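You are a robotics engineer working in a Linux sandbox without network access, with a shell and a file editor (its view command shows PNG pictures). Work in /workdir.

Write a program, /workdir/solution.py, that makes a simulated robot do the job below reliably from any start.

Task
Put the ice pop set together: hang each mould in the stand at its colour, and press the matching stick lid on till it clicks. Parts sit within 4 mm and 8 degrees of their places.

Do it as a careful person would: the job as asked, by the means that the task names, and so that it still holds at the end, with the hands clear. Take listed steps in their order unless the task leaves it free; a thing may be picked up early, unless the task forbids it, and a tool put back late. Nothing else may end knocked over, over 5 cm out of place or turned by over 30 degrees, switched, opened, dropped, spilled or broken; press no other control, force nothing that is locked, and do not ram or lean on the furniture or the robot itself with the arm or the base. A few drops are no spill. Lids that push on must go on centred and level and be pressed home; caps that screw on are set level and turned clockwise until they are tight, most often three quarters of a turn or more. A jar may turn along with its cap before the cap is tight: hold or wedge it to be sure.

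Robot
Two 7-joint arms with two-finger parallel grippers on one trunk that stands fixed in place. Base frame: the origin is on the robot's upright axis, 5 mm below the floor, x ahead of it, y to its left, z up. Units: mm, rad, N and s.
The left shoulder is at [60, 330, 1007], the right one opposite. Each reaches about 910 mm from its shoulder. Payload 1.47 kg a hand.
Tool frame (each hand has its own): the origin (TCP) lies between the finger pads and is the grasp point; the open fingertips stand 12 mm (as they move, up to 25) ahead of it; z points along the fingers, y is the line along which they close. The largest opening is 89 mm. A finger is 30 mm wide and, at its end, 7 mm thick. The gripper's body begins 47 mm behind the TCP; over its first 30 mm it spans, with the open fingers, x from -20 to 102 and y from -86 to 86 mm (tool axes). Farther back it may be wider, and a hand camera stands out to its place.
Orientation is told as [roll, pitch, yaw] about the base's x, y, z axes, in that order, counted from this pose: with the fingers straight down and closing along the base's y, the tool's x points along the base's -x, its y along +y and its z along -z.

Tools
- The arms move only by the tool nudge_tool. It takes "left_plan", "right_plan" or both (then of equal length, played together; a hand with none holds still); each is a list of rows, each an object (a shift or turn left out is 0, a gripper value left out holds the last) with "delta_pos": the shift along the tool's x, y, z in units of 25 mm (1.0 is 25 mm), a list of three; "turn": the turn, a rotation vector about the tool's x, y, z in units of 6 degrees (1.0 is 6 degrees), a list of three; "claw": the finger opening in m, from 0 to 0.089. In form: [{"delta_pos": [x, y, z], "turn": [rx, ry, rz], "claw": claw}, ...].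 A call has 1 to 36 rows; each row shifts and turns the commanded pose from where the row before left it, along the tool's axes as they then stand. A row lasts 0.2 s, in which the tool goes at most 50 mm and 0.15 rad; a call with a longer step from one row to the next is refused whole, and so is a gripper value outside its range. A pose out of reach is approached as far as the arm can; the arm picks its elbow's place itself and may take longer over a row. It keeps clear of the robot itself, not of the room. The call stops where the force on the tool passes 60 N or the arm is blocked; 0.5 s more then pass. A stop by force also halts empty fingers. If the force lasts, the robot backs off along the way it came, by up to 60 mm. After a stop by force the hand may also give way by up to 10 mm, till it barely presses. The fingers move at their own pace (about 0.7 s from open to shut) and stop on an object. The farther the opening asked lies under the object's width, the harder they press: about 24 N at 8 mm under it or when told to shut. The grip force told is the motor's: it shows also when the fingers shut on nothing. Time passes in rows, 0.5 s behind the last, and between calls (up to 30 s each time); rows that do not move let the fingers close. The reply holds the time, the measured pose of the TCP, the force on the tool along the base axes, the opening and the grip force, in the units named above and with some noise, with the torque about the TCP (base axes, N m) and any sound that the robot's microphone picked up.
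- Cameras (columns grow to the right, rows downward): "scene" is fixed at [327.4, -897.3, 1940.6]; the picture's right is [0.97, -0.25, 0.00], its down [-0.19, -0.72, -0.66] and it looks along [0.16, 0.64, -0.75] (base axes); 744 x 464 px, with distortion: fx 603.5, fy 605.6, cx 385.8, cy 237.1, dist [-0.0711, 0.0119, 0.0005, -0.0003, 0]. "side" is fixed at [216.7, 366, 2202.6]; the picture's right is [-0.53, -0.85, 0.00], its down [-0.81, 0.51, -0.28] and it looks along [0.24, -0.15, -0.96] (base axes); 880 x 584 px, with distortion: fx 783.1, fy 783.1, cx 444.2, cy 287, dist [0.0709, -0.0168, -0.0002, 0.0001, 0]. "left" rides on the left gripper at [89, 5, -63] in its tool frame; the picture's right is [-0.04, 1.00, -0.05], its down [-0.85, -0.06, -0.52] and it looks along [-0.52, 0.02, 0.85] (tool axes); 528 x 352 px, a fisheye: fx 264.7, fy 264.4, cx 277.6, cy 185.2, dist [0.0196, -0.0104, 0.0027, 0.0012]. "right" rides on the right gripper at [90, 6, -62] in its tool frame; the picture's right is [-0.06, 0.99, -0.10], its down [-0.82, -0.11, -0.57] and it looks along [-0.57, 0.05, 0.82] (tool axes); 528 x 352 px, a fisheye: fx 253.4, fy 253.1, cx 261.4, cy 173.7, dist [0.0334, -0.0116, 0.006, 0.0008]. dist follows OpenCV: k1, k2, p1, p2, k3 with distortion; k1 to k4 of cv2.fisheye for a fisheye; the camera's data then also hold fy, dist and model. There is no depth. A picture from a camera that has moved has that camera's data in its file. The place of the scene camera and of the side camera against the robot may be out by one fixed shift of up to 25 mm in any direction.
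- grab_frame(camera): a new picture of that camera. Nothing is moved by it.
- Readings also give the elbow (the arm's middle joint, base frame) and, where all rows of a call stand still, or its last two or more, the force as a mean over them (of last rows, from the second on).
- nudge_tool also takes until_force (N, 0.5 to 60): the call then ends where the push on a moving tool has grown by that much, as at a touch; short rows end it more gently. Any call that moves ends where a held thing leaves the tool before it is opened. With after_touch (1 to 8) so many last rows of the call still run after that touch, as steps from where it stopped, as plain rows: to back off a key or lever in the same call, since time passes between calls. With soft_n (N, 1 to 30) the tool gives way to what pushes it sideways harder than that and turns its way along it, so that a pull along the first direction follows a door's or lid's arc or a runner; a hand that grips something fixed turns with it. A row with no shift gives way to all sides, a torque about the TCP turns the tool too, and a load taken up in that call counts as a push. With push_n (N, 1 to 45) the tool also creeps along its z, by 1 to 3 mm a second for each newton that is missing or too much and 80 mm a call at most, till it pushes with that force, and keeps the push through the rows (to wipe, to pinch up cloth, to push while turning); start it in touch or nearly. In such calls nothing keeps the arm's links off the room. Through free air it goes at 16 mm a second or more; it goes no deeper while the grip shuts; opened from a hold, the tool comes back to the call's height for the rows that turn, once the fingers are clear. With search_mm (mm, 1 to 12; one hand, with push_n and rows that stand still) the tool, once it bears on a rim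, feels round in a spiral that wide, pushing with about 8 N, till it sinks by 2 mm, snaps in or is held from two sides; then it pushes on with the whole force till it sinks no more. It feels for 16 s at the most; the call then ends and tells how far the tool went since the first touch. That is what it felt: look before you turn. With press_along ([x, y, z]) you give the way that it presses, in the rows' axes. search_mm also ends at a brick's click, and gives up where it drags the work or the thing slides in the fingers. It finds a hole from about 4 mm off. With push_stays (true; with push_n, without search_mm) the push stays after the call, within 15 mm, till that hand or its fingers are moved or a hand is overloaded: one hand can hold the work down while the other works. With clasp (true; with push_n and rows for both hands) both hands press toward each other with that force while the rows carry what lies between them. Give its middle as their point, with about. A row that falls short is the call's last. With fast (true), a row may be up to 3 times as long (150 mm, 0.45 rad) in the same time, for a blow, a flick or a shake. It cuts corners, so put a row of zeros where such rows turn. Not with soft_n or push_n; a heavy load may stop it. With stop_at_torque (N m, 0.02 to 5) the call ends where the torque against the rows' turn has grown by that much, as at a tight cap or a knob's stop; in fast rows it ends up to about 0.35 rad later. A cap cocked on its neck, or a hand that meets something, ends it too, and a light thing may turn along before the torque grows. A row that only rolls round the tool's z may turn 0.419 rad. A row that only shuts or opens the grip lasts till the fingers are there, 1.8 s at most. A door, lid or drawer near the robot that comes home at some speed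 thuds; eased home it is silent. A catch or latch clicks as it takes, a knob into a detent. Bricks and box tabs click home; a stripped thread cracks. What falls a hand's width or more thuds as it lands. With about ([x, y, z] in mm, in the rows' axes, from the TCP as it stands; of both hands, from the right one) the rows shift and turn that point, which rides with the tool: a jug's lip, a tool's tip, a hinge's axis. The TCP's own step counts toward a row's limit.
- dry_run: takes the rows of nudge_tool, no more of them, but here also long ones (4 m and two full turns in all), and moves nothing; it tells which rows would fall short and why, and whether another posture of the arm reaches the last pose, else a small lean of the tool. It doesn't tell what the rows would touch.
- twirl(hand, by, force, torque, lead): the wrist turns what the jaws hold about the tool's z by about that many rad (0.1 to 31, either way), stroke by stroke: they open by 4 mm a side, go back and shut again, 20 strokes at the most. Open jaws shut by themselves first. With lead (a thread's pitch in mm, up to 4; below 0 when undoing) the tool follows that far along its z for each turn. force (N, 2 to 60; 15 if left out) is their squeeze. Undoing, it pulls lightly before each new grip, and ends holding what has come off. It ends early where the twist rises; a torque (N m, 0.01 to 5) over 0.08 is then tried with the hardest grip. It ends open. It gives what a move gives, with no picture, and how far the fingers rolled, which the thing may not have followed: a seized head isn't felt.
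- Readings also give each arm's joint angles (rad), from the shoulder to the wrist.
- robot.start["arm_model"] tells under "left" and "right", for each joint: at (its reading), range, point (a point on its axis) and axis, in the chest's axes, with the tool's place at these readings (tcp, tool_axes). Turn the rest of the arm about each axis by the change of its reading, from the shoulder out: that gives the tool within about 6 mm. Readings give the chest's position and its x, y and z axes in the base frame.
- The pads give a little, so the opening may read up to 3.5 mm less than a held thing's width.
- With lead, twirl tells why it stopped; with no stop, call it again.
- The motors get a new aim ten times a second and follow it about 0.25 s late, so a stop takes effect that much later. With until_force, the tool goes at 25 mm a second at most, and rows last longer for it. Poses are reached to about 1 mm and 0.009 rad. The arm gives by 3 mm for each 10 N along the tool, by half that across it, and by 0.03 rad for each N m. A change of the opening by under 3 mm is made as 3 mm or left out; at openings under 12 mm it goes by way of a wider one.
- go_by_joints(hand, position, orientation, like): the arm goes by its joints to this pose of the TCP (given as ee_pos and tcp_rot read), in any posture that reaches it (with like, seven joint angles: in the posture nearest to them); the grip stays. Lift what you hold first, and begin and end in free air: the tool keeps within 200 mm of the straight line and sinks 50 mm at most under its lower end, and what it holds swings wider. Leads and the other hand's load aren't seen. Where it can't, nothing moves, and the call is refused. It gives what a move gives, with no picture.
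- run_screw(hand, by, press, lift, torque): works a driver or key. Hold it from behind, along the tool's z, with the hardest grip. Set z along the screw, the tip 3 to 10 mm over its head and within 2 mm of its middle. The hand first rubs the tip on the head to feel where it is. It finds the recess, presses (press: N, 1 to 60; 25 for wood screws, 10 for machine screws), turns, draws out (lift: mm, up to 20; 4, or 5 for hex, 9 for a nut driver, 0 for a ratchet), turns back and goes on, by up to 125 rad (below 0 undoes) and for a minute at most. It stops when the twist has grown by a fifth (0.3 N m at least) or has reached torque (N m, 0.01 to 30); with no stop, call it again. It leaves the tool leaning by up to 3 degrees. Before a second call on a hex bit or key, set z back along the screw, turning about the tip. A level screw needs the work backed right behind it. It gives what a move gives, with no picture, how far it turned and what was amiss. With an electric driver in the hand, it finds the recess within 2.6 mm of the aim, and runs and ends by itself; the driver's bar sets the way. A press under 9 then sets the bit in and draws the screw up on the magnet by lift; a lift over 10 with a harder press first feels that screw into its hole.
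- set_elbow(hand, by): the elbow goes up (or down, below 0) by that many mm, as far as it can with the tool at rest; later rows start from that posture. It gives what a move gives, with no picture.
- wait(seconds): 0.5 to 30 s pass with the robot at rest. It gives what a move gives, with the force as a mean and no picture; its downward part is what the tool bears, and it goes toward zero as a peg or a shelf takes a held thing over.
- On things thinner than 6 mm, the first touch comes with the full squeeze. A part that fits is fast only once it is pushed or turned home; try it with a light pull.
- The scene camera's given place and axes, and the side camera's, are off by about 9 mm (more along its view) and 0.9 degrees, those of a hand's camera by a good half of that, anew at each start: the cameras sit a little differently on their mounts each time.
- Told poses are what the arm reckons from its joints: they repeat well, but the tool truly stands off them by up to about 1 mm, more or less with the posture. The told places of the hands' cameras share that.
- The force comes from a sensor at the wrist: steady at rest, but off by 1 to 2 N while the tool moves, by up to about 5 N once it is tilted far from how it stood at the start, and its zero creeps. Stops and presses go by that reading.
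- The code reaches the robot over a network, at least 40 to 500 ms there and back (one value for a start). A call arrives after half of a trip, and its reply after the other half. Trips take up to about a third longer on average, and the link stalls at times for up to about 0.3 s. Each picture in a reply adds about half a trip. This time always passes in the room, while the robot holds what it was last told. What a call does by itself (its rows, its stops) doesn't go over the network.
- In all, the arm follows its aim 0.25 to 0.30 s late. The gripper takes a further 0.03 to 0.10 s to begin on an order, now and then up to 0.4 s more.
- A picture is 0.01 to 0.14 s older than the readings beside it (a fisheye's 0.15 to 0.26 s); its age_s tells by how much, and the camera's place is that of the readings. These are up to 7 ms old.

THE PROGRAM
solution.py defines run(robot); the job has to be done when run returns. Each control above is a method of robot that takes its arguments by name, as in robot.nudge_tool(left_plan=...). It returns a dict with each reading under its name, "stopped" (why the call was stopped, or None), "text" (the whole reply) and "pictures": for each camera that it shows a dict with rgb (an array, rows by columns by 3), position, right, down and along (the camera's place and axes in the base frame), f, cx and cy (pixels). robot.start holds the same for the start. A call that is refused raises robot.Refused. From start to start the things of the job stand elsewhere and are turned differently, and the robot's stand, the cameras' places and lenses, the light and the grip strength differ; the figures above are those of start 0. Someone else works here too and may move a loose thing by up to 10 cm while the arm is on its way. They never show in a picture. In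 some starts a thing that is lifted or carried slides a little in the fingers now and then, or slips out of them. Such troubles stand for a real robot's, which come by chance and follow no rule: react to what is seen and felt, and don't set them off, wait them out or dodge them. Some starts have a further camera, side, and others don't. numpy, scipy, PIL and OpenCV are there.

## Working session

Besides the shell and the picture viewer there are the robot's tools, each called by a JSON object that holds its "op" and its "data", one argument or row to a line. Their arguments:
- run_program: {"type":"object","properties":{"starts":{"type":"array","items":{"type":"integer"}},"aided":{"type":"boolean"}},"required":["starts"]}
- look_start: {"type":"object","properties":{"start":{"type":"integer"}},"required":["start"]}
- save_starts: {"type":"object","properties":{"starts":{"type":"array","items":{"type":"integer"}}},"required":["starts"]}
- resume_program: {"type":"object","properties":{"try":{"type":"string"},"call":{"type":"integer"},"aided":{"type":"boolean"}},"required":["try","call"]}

Start 0 reads:
clock: 0.0
left_ee_pos: [397.8, 235.7, 1100.5]
left_tcp_rot: [0.0, -0.004, 0.002]
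left_wrist_force: [0.0, 0.0, 0.0]
left_wrist_torque: [0.0, 0.0, 0.0]
left_gripper_width: 88.8
left_grip_force: 0.1
left_joint angles: [0.728, -0.459, -0.344, 2.068, -0.152, 1.508, -2.712]
left_elbow: [7.9, 400.0, 1291.9]
right_ee_pos: [398.9, -543.5, 1104.8]
right_tcp_rot: [0.0, 0.001, 0.0]
right_wrist_force: [0.0, 0.0, 0.0]
right_wrist_torque: [0.0, 0.0, 0.0]
right_gripper_width: 88.8
right_grip_force: 0.0
right_joint angles: [-0.59, -0.257, 0.024, 1.913, 0.005, 1.485, 2.574]
right_elbow: [40.7, -316.0, 1303.9]
chest position: [0.0, -0.0, 1007.0]
chest axes: [[1.0, 0.0, 0.0], [0.0, 1.0, 0.0], [0.0, 0.0, 1.0]]
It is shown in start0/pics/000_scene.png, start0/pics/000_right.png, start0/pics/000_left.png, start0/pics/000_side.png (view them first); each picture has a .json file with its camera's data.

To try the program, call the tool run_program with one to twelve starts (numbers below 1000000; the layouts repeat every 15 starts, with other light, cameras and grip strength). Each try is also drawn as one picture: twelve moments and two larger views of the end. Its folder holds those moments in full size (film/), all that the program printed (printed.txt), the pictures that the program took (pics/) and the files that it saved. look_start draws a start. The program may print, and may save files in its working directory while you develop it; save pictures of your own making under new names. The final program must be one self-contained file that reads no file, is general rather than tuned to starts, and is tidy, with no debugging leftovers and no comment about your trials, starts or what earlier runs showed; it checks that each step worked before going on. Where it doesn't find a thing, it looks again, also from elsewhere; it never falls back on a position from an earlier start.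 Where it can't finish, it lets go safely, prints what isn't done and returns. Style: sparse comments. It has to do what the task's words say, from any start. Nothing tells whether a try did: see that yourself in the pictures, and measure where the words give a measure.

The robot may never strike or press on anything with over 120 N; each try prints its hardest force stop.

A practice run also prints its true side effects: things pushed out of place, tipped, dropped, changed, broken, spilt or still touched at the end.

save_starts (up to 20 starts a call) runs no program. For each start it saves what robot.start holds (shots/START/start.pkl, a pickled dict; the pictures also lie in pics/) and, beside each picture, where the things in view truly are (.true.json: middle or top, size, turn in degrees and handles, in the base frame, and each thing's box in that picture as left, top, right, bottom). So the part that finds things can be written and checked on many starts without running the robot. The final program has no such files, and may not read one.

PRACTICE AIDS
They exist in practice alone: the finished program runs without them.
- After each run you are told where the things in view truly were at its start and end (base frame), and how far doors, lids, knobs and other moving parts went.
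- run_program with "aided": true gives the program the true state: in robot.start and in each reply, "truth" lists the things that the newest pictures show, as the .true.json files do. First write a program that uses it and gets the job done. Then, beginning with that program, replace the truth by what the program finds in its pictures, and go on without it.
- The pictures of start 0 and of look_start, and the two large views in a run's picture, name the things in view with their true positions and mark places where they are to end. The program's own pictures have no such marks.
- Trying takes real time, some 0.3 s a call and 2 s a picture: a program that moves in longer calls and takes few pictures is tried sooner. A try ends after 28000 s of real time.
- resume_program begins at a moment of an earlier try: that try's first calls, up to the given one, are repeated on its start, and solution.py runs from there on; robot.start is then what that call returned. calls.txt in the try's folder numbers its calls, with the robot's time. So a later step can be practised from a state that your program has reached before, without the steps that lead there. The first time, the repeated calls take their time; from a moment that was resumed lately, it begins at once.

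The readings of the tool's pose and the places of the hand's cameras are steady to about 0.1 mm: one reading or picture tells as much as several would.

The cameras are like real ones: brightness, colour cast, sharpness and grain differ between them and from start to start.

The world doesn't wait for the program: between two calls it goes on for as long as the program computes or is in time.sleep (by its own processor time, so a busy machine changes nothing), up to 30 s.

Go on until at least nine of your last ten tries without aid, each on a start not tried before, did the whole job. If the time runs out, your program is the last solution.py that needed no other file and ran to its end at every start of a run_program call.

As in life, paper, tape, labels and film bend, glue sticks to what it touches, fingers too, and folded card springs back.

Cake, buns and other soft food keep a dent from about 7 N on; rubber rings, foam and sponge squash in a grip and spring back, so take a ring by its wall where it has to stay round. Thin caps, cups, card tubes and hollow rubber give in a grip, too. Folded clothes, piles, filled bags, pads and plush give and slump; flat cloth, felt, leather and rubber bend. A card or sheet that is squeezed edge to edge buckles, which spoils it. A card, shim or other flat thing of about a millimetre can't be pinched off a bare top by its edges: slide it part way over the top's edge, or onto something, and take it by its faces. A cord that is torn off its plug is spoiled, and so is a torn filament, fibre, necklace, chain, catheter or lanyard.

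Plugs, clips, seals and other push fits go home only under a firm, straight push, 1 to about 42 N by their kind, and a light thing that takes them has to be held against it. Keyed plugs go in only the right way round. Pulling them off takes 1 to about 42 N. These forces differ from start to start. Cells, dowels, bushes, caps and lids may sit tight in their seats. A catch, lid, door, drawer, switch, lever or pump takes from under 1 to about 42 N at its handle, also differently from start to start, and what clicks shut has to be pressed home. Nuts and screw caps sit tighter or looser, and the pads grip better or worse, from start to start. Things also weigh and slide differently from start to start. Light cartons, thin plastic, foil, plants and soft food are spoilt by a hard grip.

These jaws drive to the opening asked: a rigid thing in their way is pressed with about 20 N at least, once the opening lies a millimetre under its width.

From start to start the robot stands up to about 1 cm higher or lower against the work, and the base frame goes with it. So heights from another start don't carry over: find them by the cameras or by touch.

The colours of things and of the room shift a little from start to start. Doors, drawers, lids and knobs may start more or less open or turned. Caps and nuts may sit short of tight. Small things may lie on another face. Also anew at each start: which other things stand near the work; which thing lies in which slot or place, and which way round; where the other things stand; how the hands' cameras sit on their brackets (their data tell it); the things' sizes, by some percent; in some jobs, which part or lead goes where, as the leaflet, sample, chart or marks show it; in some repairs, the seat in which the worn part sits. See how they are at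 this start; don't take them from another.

```bash
cd /workdir && ls -laR . | head -50 && for f in start0/pics/*.json; do echo $f; cat $f; echo; done; nproc; free -g; python3 -c "import cv2, scipy, numpy; print(cv2.__version__, scipy.__version__, numpy.__version__)"
```

```text
.:
total 16
drwxr-xr-x  4 agent agent 4096 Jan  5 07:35 .
drwxr-xr-x 22 root  root  4096 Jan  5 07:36 ..
drwxr-xr-x  2 agent agent 4096 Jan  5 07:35 pics
drwxr-xr-x  3 agent agent 4096 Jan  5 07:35 start0

./pics:
total 8
drwxr-xr-x 2 agent agent 4096 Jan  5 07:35 .
drwxr-xr-x 4 agent agent 4096 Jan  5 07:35 ..

./start0:
total 12
drwxr-xr-x 3 agent agent 4096 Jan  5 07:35 .
drwxr-xr-x 4 agent agent 4096 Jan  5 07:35 ..
drwxr-xr-x 2 agent agent 4096 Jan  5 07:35 pics

./start0/pics:
total 1580
drwxr-xr-x 2 agent agent   4096 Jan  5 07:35 .
drwxr-xr-x 3 agent agent   4096 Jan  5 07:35 ..
-rw-r--r-- 1 agent agent    270 Jan  1  1970 000_left.json
-rw-r--r-- 1 agent agent 244886 Jan  1  1970 000_left.png
-rw-r--r-- 1 agent agent    268 Jan  1  1970 000_right.json
-rw-r--r-- 1 agent agent 211691 Jan  1  1970 000_right.png
-rw-r--r-- 1 agent agent    276 Jan  1  1970 000_scene.json
-rw-r--r-- 1 agent agent 513271 Jan  1  1970 000_scene.png
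-rw-r--r-- 1 agent agent    276 Jan  1  1970 000_side.json
-rw-r--r-- 1 agent agent 616591 Jan  1  1970 000_side.png
start0/pics/000_left.json
{"position": [309.2, 239.6, 1163.4], "right": [0.0378, 0.9982, 0.0474], "down": [0.852, -0.057, 0.5204], "along": [0.5221, 0.0207, -0.8526], "f": 264.7, "cx": 277.6, "cy": 185.2, "fy": 264.4, "dist": [0.0196, -0.0104, 0.0027, 0.0012], "model": "fisheye", "age_s": 0.166}
start0/pics/000_right.json
{"position": [309.3, -537.1, 1167.0], "right": [0.057, 0.993, 0.1038], "down": [0.8176, -0.1062, 0.566], "along": [0.573, 0.0526, -0.8179], "f": 253.4, "cx": 261.4, "cy": 173.7, "fy": 253.1, "dist": [0.0334, -0.0116, 0.006, 0.0008], "model": "fisheye", "age_s": 0.203}
start0/pics/000_scene.json
{"position": [327.4, -897.3, 1940.6], "right": [0.9689, -0.2476, 0.0], "down": [-0.1853, -0.7249, -0.6635], "along": [0.1643, 0.6428, -0.7482], "f": 603.5, "cx": 385.8, "cy": 237.1, "fy": 605.6, "dist": [-0.0711, 0.0119, 0.0005, -0.0003, 0], "model": "radial", "age_s": 0.122}
start0/pics/000_side.json
{"position": [216.7, 366.0, 2202.6], "right": [-0.5346, -0.8451, 0.0], "down": [-0.8101, 0.5125, -0.2849], "along": [0.2407, -0.1523, -0.9586], "f": 783.1, "cx": 444.2, "cy": 287.0, "fy": 783.1, "dist": [0.0709, -0.0168, -0.0002, 0.0001, 0], "model": "radial", "age_s": 0.085}
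2
               total        used        free      shared  buff/cache   available
Mem:               3           0           3           0           0           3
Swap:              0           0           0
4.12.0 1.16.1 2.3.5
```

View /workdir/start0/pics/000_scene.png

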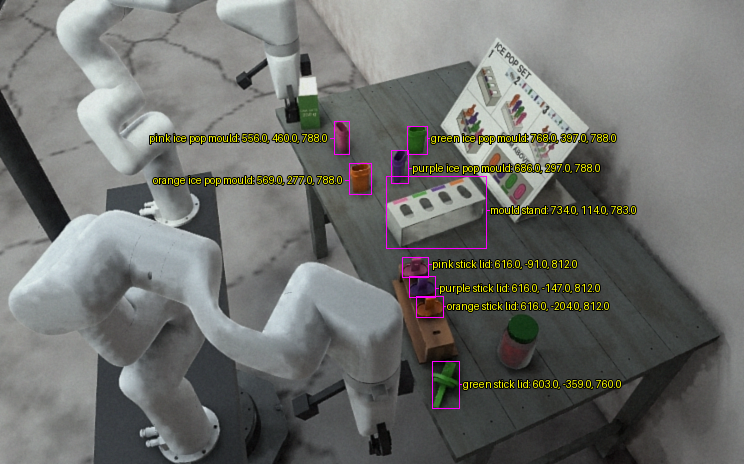

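View /workdir/start0/pics/000_right.png

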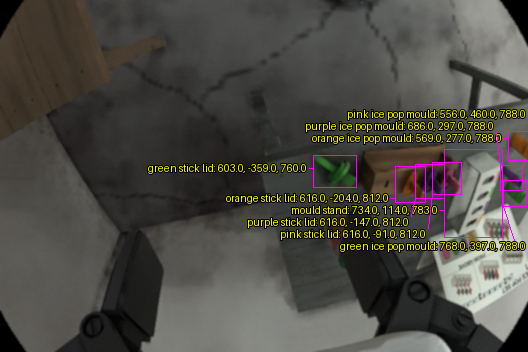

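View /workdir/start0/pics/000_left.png

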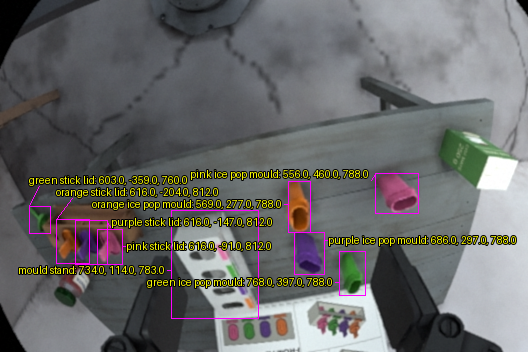

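View /workdir/start0/pics/000_side.png

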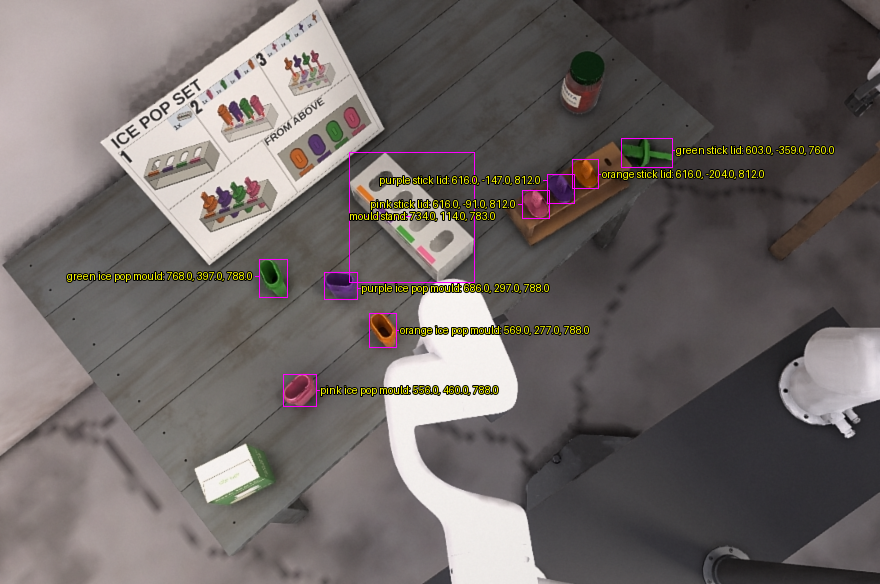

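{"op": "save_starts", "data": {
  "starts": [0,1,2,3,4,5,6,7,8,9,10,11,12,13,14,15,16,17,18,19]
}}

```text
shots/0: start.pkl, pics/000_scene.true.json, pics/000_right.true.json, pics/000_left.true.json, pics/000_side.true.json
shots/1: start.pkl, pics/000_scene.true.json, pics/000_right.true.json, pics/000_left.true.json, pics/000_side.true.json
shots/2: start.pkl, pics/000_scene.true.json, pics/000_right.true.json, pics/000_left.true.json, pics/000_side.true.json
shots/3: start.pkl, pics/000_scene.true.json, pics/000_right.true.json, pics/000_left.true.json, pics/000_side.true.json
shots/4: start.pkl, pics/000_scene.true.json, pics/000_right.true.json, pics/000_left.true.json, pics/000_side.true.json
shots/5: start.pkl, pics/000_scene.true.json, pics/000_right.true.json, pics/000_left.true.json, pics/000_side.true.json
shots/6: start.pkl, pics/000_scene.true.json, pics/000_right.true.json, pics/000_left.true.json, pics/000_side.true.json
shots/7: start.pkl, pics/000_scene.true.json, pics/000_right.true.json, pics/000_left.true.json, pics/000_side.true.json
shots/8: start.pkl, pics/000_scene.true.json, pics/000_right.true.json, pics/000_left.true.json, pics/000_side.true.json
shots/9: start.pkl, pics/000_scene.true.json, pics/000_right.true.json, pics/000_left.true.json, pics/000_side.true.json
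shots/10: start.pkl, pics/000_scene.true.json, pics/000_right.true.json, pics/000_left.true.json, pics/000_side.true.json
shots/11: start.pkl, pics/000_scene.true.json, pics/000_right.true.json, pics/000_left.true.json, pics/000_side.true.json
shots/12: start.pkl, pics/000_scene.true.json, pics/000_right.true.json, pics/000_left.true.json, pics/000_side.true.json
shots/13: start.pkl, pics/000_scene.true.json, pics/000_right.true.json, pics/000_left.true.json, pics/000_side.true.json
shots/14: start.pkl, pics/000_scene.true.json, pics/000_right.true.json, pics/000_left.true.json, pics/000_side.true.json
shots/15: start.pkl, pics/000_scene.true.json, pics/000_right.true.json, pics/000_left.true.json, pics/000_side.true.json
shots/16: start.pkl, pics/000_scene.true.json, pics/000_right.true.json, pics/000_left.true.json, pics/000_side.true.json
shots/17: start.pkl, pics/000_scene.true.json, pics/000_right.true.json, pics/000_left.true.json, pics/000_side.true.json
shots/18: start.pkl, pics/000_scene.true.json, pics/000_right.true.json, pics/000_left.true.json, pics/000_side.true.json
shots/19: start.pkl, pics/000_scene.true.json, pics/000_right.true.json, pics/000_left.true.json, pics/000_side.true.json
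```

```bash
cd /workdir && ls -la shots/0 shots/0/pics && cat shots/0/pics/000_scene.true.json && python3 -c "
import pickle
d=pickle.load(open('shots/0/start.pkl','rb'))
for k,v in d.items():
    if k=='pictures':
        for c,p in v.items():
            print(c,{a:(b if a!='rgb' else b.shape) for a,b in p.items()})
    else: print(k,':',v)
"
```

```text
shots/0:
total 3624
drwxr-xr-x  3 agent agent    4096 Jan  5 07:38 .
drwxr-xr-x 22 agent agent    4096 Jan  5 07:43 ..
drwxr-xr-x  2 agent agent    4096 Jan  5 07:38 pics
-rw-r--r--  1 agent agent 3698007 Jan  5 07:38 start.pkl

shots/0/pics:
total 1608
drwxr-xr-x 2 agent agent   4096 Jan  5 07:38 .
drwxr-xr-x 3 agent agent   4096 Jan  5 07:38 ..
-rw-r--r-- 1 agent agent    270 Jan  1  1970 000_left.json
-rw-r--r-- 1 agent agent 234677 Jan  1  1970 000_left.png
-rw-r--r-- 1 agent agent   1610 Jan  1  1970 000_left.true.json
-rw-r--r-- 1 agent agent    268 Jan  1  1970 000_right.json
-rw-r--r-- 1 agent agent 205054 Jan  1  1970 000_right.png
-rw-r--r-- 1 agent agent   1616 Jan  1  1970 000_right.true.json
-rw-r--r-- 1 agent agent    276 Jan  1  1970 000_scene.json
-rw-r--r-- 1 agent agent 524558 Jan  1  1970 000_scene.png
-rw-r--r-- 1 agent agent   1616 Jan  1  1970 000_scene.true.json
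-rw-r--r-- 1 agent agent    276 Jan  1  1970 000_side.json
-rw-r--r-- 1 agent agent 629148 Jan  1  1970 000_side.png
-rw-r--r-- 1 agent agent   1616 Jan  1  1970 000_side.true.json
{"time_s": 0.0, "things": [{"name": "mould stand", "centre": [734.0, 114.0, 783.0], "size": [247.0, 93.0, 76.0], "yaw": -169.0, "tilt": 0, "foot_top_z": [745.0, 821.0], "box": [386, 176, 486, 248]}, {"name": "orange ice pop mould", "centre": [569.0, 277.0, 788.0], "size": [35.0, 60.0, 86.0], "yaw": -87.0, "tilt": 0, "foot_top_z": [745.0, 832.0], "box": [349, 163, 371, 194]}, {"name": "purple ice pop mould", "centre": [686.0, 297.0, 788.0], "size": [35.0, 60.0, 86.0], "yaw": -38.0, "tilt": 0, "foot_top_z": [745.0, 832.0], "box": [391, 150, 408, 183]}, {"name": "green ice pop mould", "centre": [768.0, 397.0, 788.0], "size": [35.0, 60.0, 86.0], "yaw": -97.0, "tilt": 0, "foot_top_z": [745.0, 832.0], "box": [407, 126, 427, 154]}, {"name": "pink ice pop mould", "centre": [556.0, 460.0, 788.0], "size": [35.0, 60.0, 86.0], "yaw": -166.0, "tilt": 0, "foot_top_z": [745.0, 832.0], "box": [334, 121, 349, 154]}, {"name": "orange stick lid", "centre": [616.0, -204.0, 812.0], "size": [36.0, 61.0, 107.0], "yaw": 88.0, "tilt": 0, "foot_top_z": [759.0, 866.0], "box": [416, 296, 443, 317]}, {"name": "purple stick lid", "centre": [616.0, -147.0, 812.0], "size": [36.0, 61.0, 107.0], "yaw": 90.0, "tilt": 0, "foot_top_z": [759.0, 866.0], "box": [409, 276, 435, 297]}, {"name": "green stick lid", "centre": [603.0, -359.0, 760.0], "size": [36.0, 61.0, 107.0], "yaw": -126.0, "tilt": 78, "foot_top_z": [731.0, 789.0], "box": [432, 361, 459, 408]}, {"name": "pink stick lid", "centre": [616.0, -91.0, 812.0], "size": [36.0, 61.0, 107.0], "yaw": 90.0, "tilt": 0, "foot_top_z": [759.0, 866.0], "box": [402, 257, 428, 277]}]}stopped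 : None
text : clock: 0.0
left_ee_pos: [397.8, 235.7, 1100.5]
left_tcp_rot: [0.0, -0.004, 0.002]
left_wrist_force: [0.0, 0.0, 0.0]
left_wrist_torque: [0.0, 0.0, 0.0]
left_gripper_width: 88.8
left_grip_force: 0.1
left_joint angles: [0.728, -0.459, -0.344, 2.068, -0.152, 1.508, -2.712]
left_elbow: [7.9, 400.0, 1291.9]
right_ee_pos: [398.9, -543.5, 1104.8]
right_tcp_rot: [0.0, 0.001, 0.0]
right_wrist_force: [0.0, 0.0, 0.0]
right_wrist_torque: [0.0, 0.0, 0.0]
right_gripper_width: 88.8
right_grip_force: 0.0
right_joint angles: [-0.59, -0.257, 0.024, 1.913, 0.005, 1.485, 2.574]
right_elbow: [40.7, -316.0, 1303.9]
chest position: [0.0, -0.0, 1007.0]
chest axes: [[1.0, 0.0, 0.0], [0.0, 1.0, 0.0], [0.0, 0.0, 1.0]]
clock : 0.0
left_ee_pos : [397.8, 235.7, 1100.5]
left_tcp_rot : [0.0, -0.004, 0.002]
left_wrist_force : [0.0, 0.0, 0.0]
left_wrist_torque : [0.0, 0.0, 0.0]
left_gripper_width : 88.8
left_grip_force : 0.1
left_joint angles : [0.728, -0.459, -0.344, 2.068, -0.152, 1.508, -2.712]
left_elbow : [7.9, 400.0, 1291.9]
right_ee_pos : [398.9, -543.5, 1104.8]
right_tcp_rot : [0.0, 0.001, 0.0]
right_wrist_force : [0.0, 0.0, 0.0]
right_wrist_torque : [0.0, 0.0, 0.0]
right_gripper_width : 88.8
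right_grip_force : 0.0
right_joint angles : [-0.59, -0.257, 0.024, 1.913, 0.005, 1.485, 2.574]
right_elbow : [40.7, -316.0, 1303.9]
chest position : [0.0, -0.0, 1007.0]
chest axes : [[1.0, 0.0, 0.0], [0.0, 1.0, 0.0], [0.0, 0.0, 1.0]]
scene {'position': array([ 327.4, -897.3, 1940.6]), 'right': array([ 0.9689, -0.2476,  0.    ]), 'down': array([-0.1853, -0.7249, -0.6635]), 'along': array([ 0.1643,  0.6428, -0.7482]), 'f': 603.5, 'cx': 385.8, 'cy': 237.1, 'fy': 605.6, 'dist': array([-0.0711,  0.0119,  0.0005, -0.0003,  0.    ]), 'model': 'radial', 'age_s': 0.122, 'rgb': (464, 744, 3)}
right {'position': array([ 309.3, -537.1, 1167. ]), 'right': array([0.057 , 0.993 , 0.1038]), 'down': array([ 0.8176, -0.1062,  0.566 ]), 'along': array([ 0.573 ,  0.0526, -0.8179]), 'f': 253.4, 'cx': 261.4, 'cy': 173.7, 'fy': 253.1, 'dist': array([ 0.0334, -0.0116,  0.006 ,  0.0008]), 'model': 'fisheye', 'age_s': 0.203, 'rgb': (352, 528, 3)}
left {'position': array([ 309.2,  239.6, 1163.4]), 'right': array([0.0378, 0.9982, 0.0474]), 'down': array([ 0.852 , -0.057 ,  0.5204]), 'along': array([ 0.5221,  0.0207, -0.8526]), 'f': 264.7, 'cx': 277.6, 'cy': 185.2, 'fy': 264.4, 'dist': array([ 0.0196, -0.0104,  0.0027,  0.0012]), 'model': 'fisheye', 'age_s': 0.166, 'rgb': (352, 528, 3)}
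side {'position': array([ 216.7,  366. , 2202.6]), 'right': array([-0.5346, -0.8451,  0.    ]), 'down': array([-0.8101,  0.5125, -0.2849]), 'along': array([ 0.2407, -0.1523, -0.9586]), 'f': 783.1, 'cx': 444.2, 'cy': 287.0, 'fy': 783.1, 'dist': array([ 0.0709, -0.0168, -0.0002,  0.0001,  0.    ]), 'model': 'radial', 'age_s': 0.085, 'rgb': (584, 880, 3)}
arm_model : {'left': {'at': [0.72833, -0.45972, -0.34348, 2.06909, -0.15184, 1.50727, -2.71259], 'range': [[-3.05433, 3.05433], [-2.02458, 2.05949], [-3.05433, 3.05433], [-0.05236, 3.15905], [-3.05433, 3.05433], [-1.65806, 3.10669], [-3.05433, 3.05433]], 'point': [[60.0, 330.0, 0.0], [60.0, 330.0, 0.0], [-37.0, 416.5, 262.6], [7.8, 400.2, 284.5], [328.0, 267.1, 340.0], [328.0, 267.1, 340.0], [397.4, 235.6, 243.2]], 'axis': [[0.0, 0.0, -1.0], [0.6657, 0.7462, 0.0], [0.3311, -0.2954, -0.8962], [0.4016, 0.9035, -0.1494], [-0.9083, 0.4139, 0.0612], [0.4147, 0.9099, 0.0016], [-0.0027, -0.0005, 1.0]], 'slides': [False, False, False, False, False, False, False], 'tcp': [397.8, 235.7, 93.4], 'tool_axes': [[-1.0, -0.0013, -0.0027], [-0.0013, 1.0, 0.0005], [0.0027, 0.0005, -1.0]]}, 'right': {'at': [-0.59044, -0.25604, 0.02426, 1.91288, 0.00611, 1.4844, 2.57471], 'range': [[-3.05433, 3.05433], [-2.02458, 2.05949], [-3.05433, 3.05433], [-0.05236, 3.15905], [-3.05433, 3.05433], [-1.65806, 3.10669], [-3.05433, 3.05433]], 'point': [[60.0, -330.0, 0.0], [60.0, -330.0, 0.0], [-1.6, -288.7, 283.5], [41.3, -315.9, 296.7], [334.9, -502.5, 344.5], [334.9, -502.5, 344.5], [399.0, -543.4, 247.5]], 'axis': [[0.0, 0.0, 1.0], [0.5567, 0.8307, 0.0], [-0.2103, 0.1409, 0.9674], [0.537, 0.8436, -0.0061], [0.8402, -0.5355, -0.0861], [0.5375, 0.8433, -0.0001], [0.0001, -0.0001, -1.0]], 'slides': [False, False, False, False, False, False, False], 'tcp': [399.0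, -543.4, 97.7], 'tool_axes': [[-1.0, 0.0005, -0.0001], [0.0005, 1.0, -0.0001], [0.0001, -0.0001, -1.0]]}}
```

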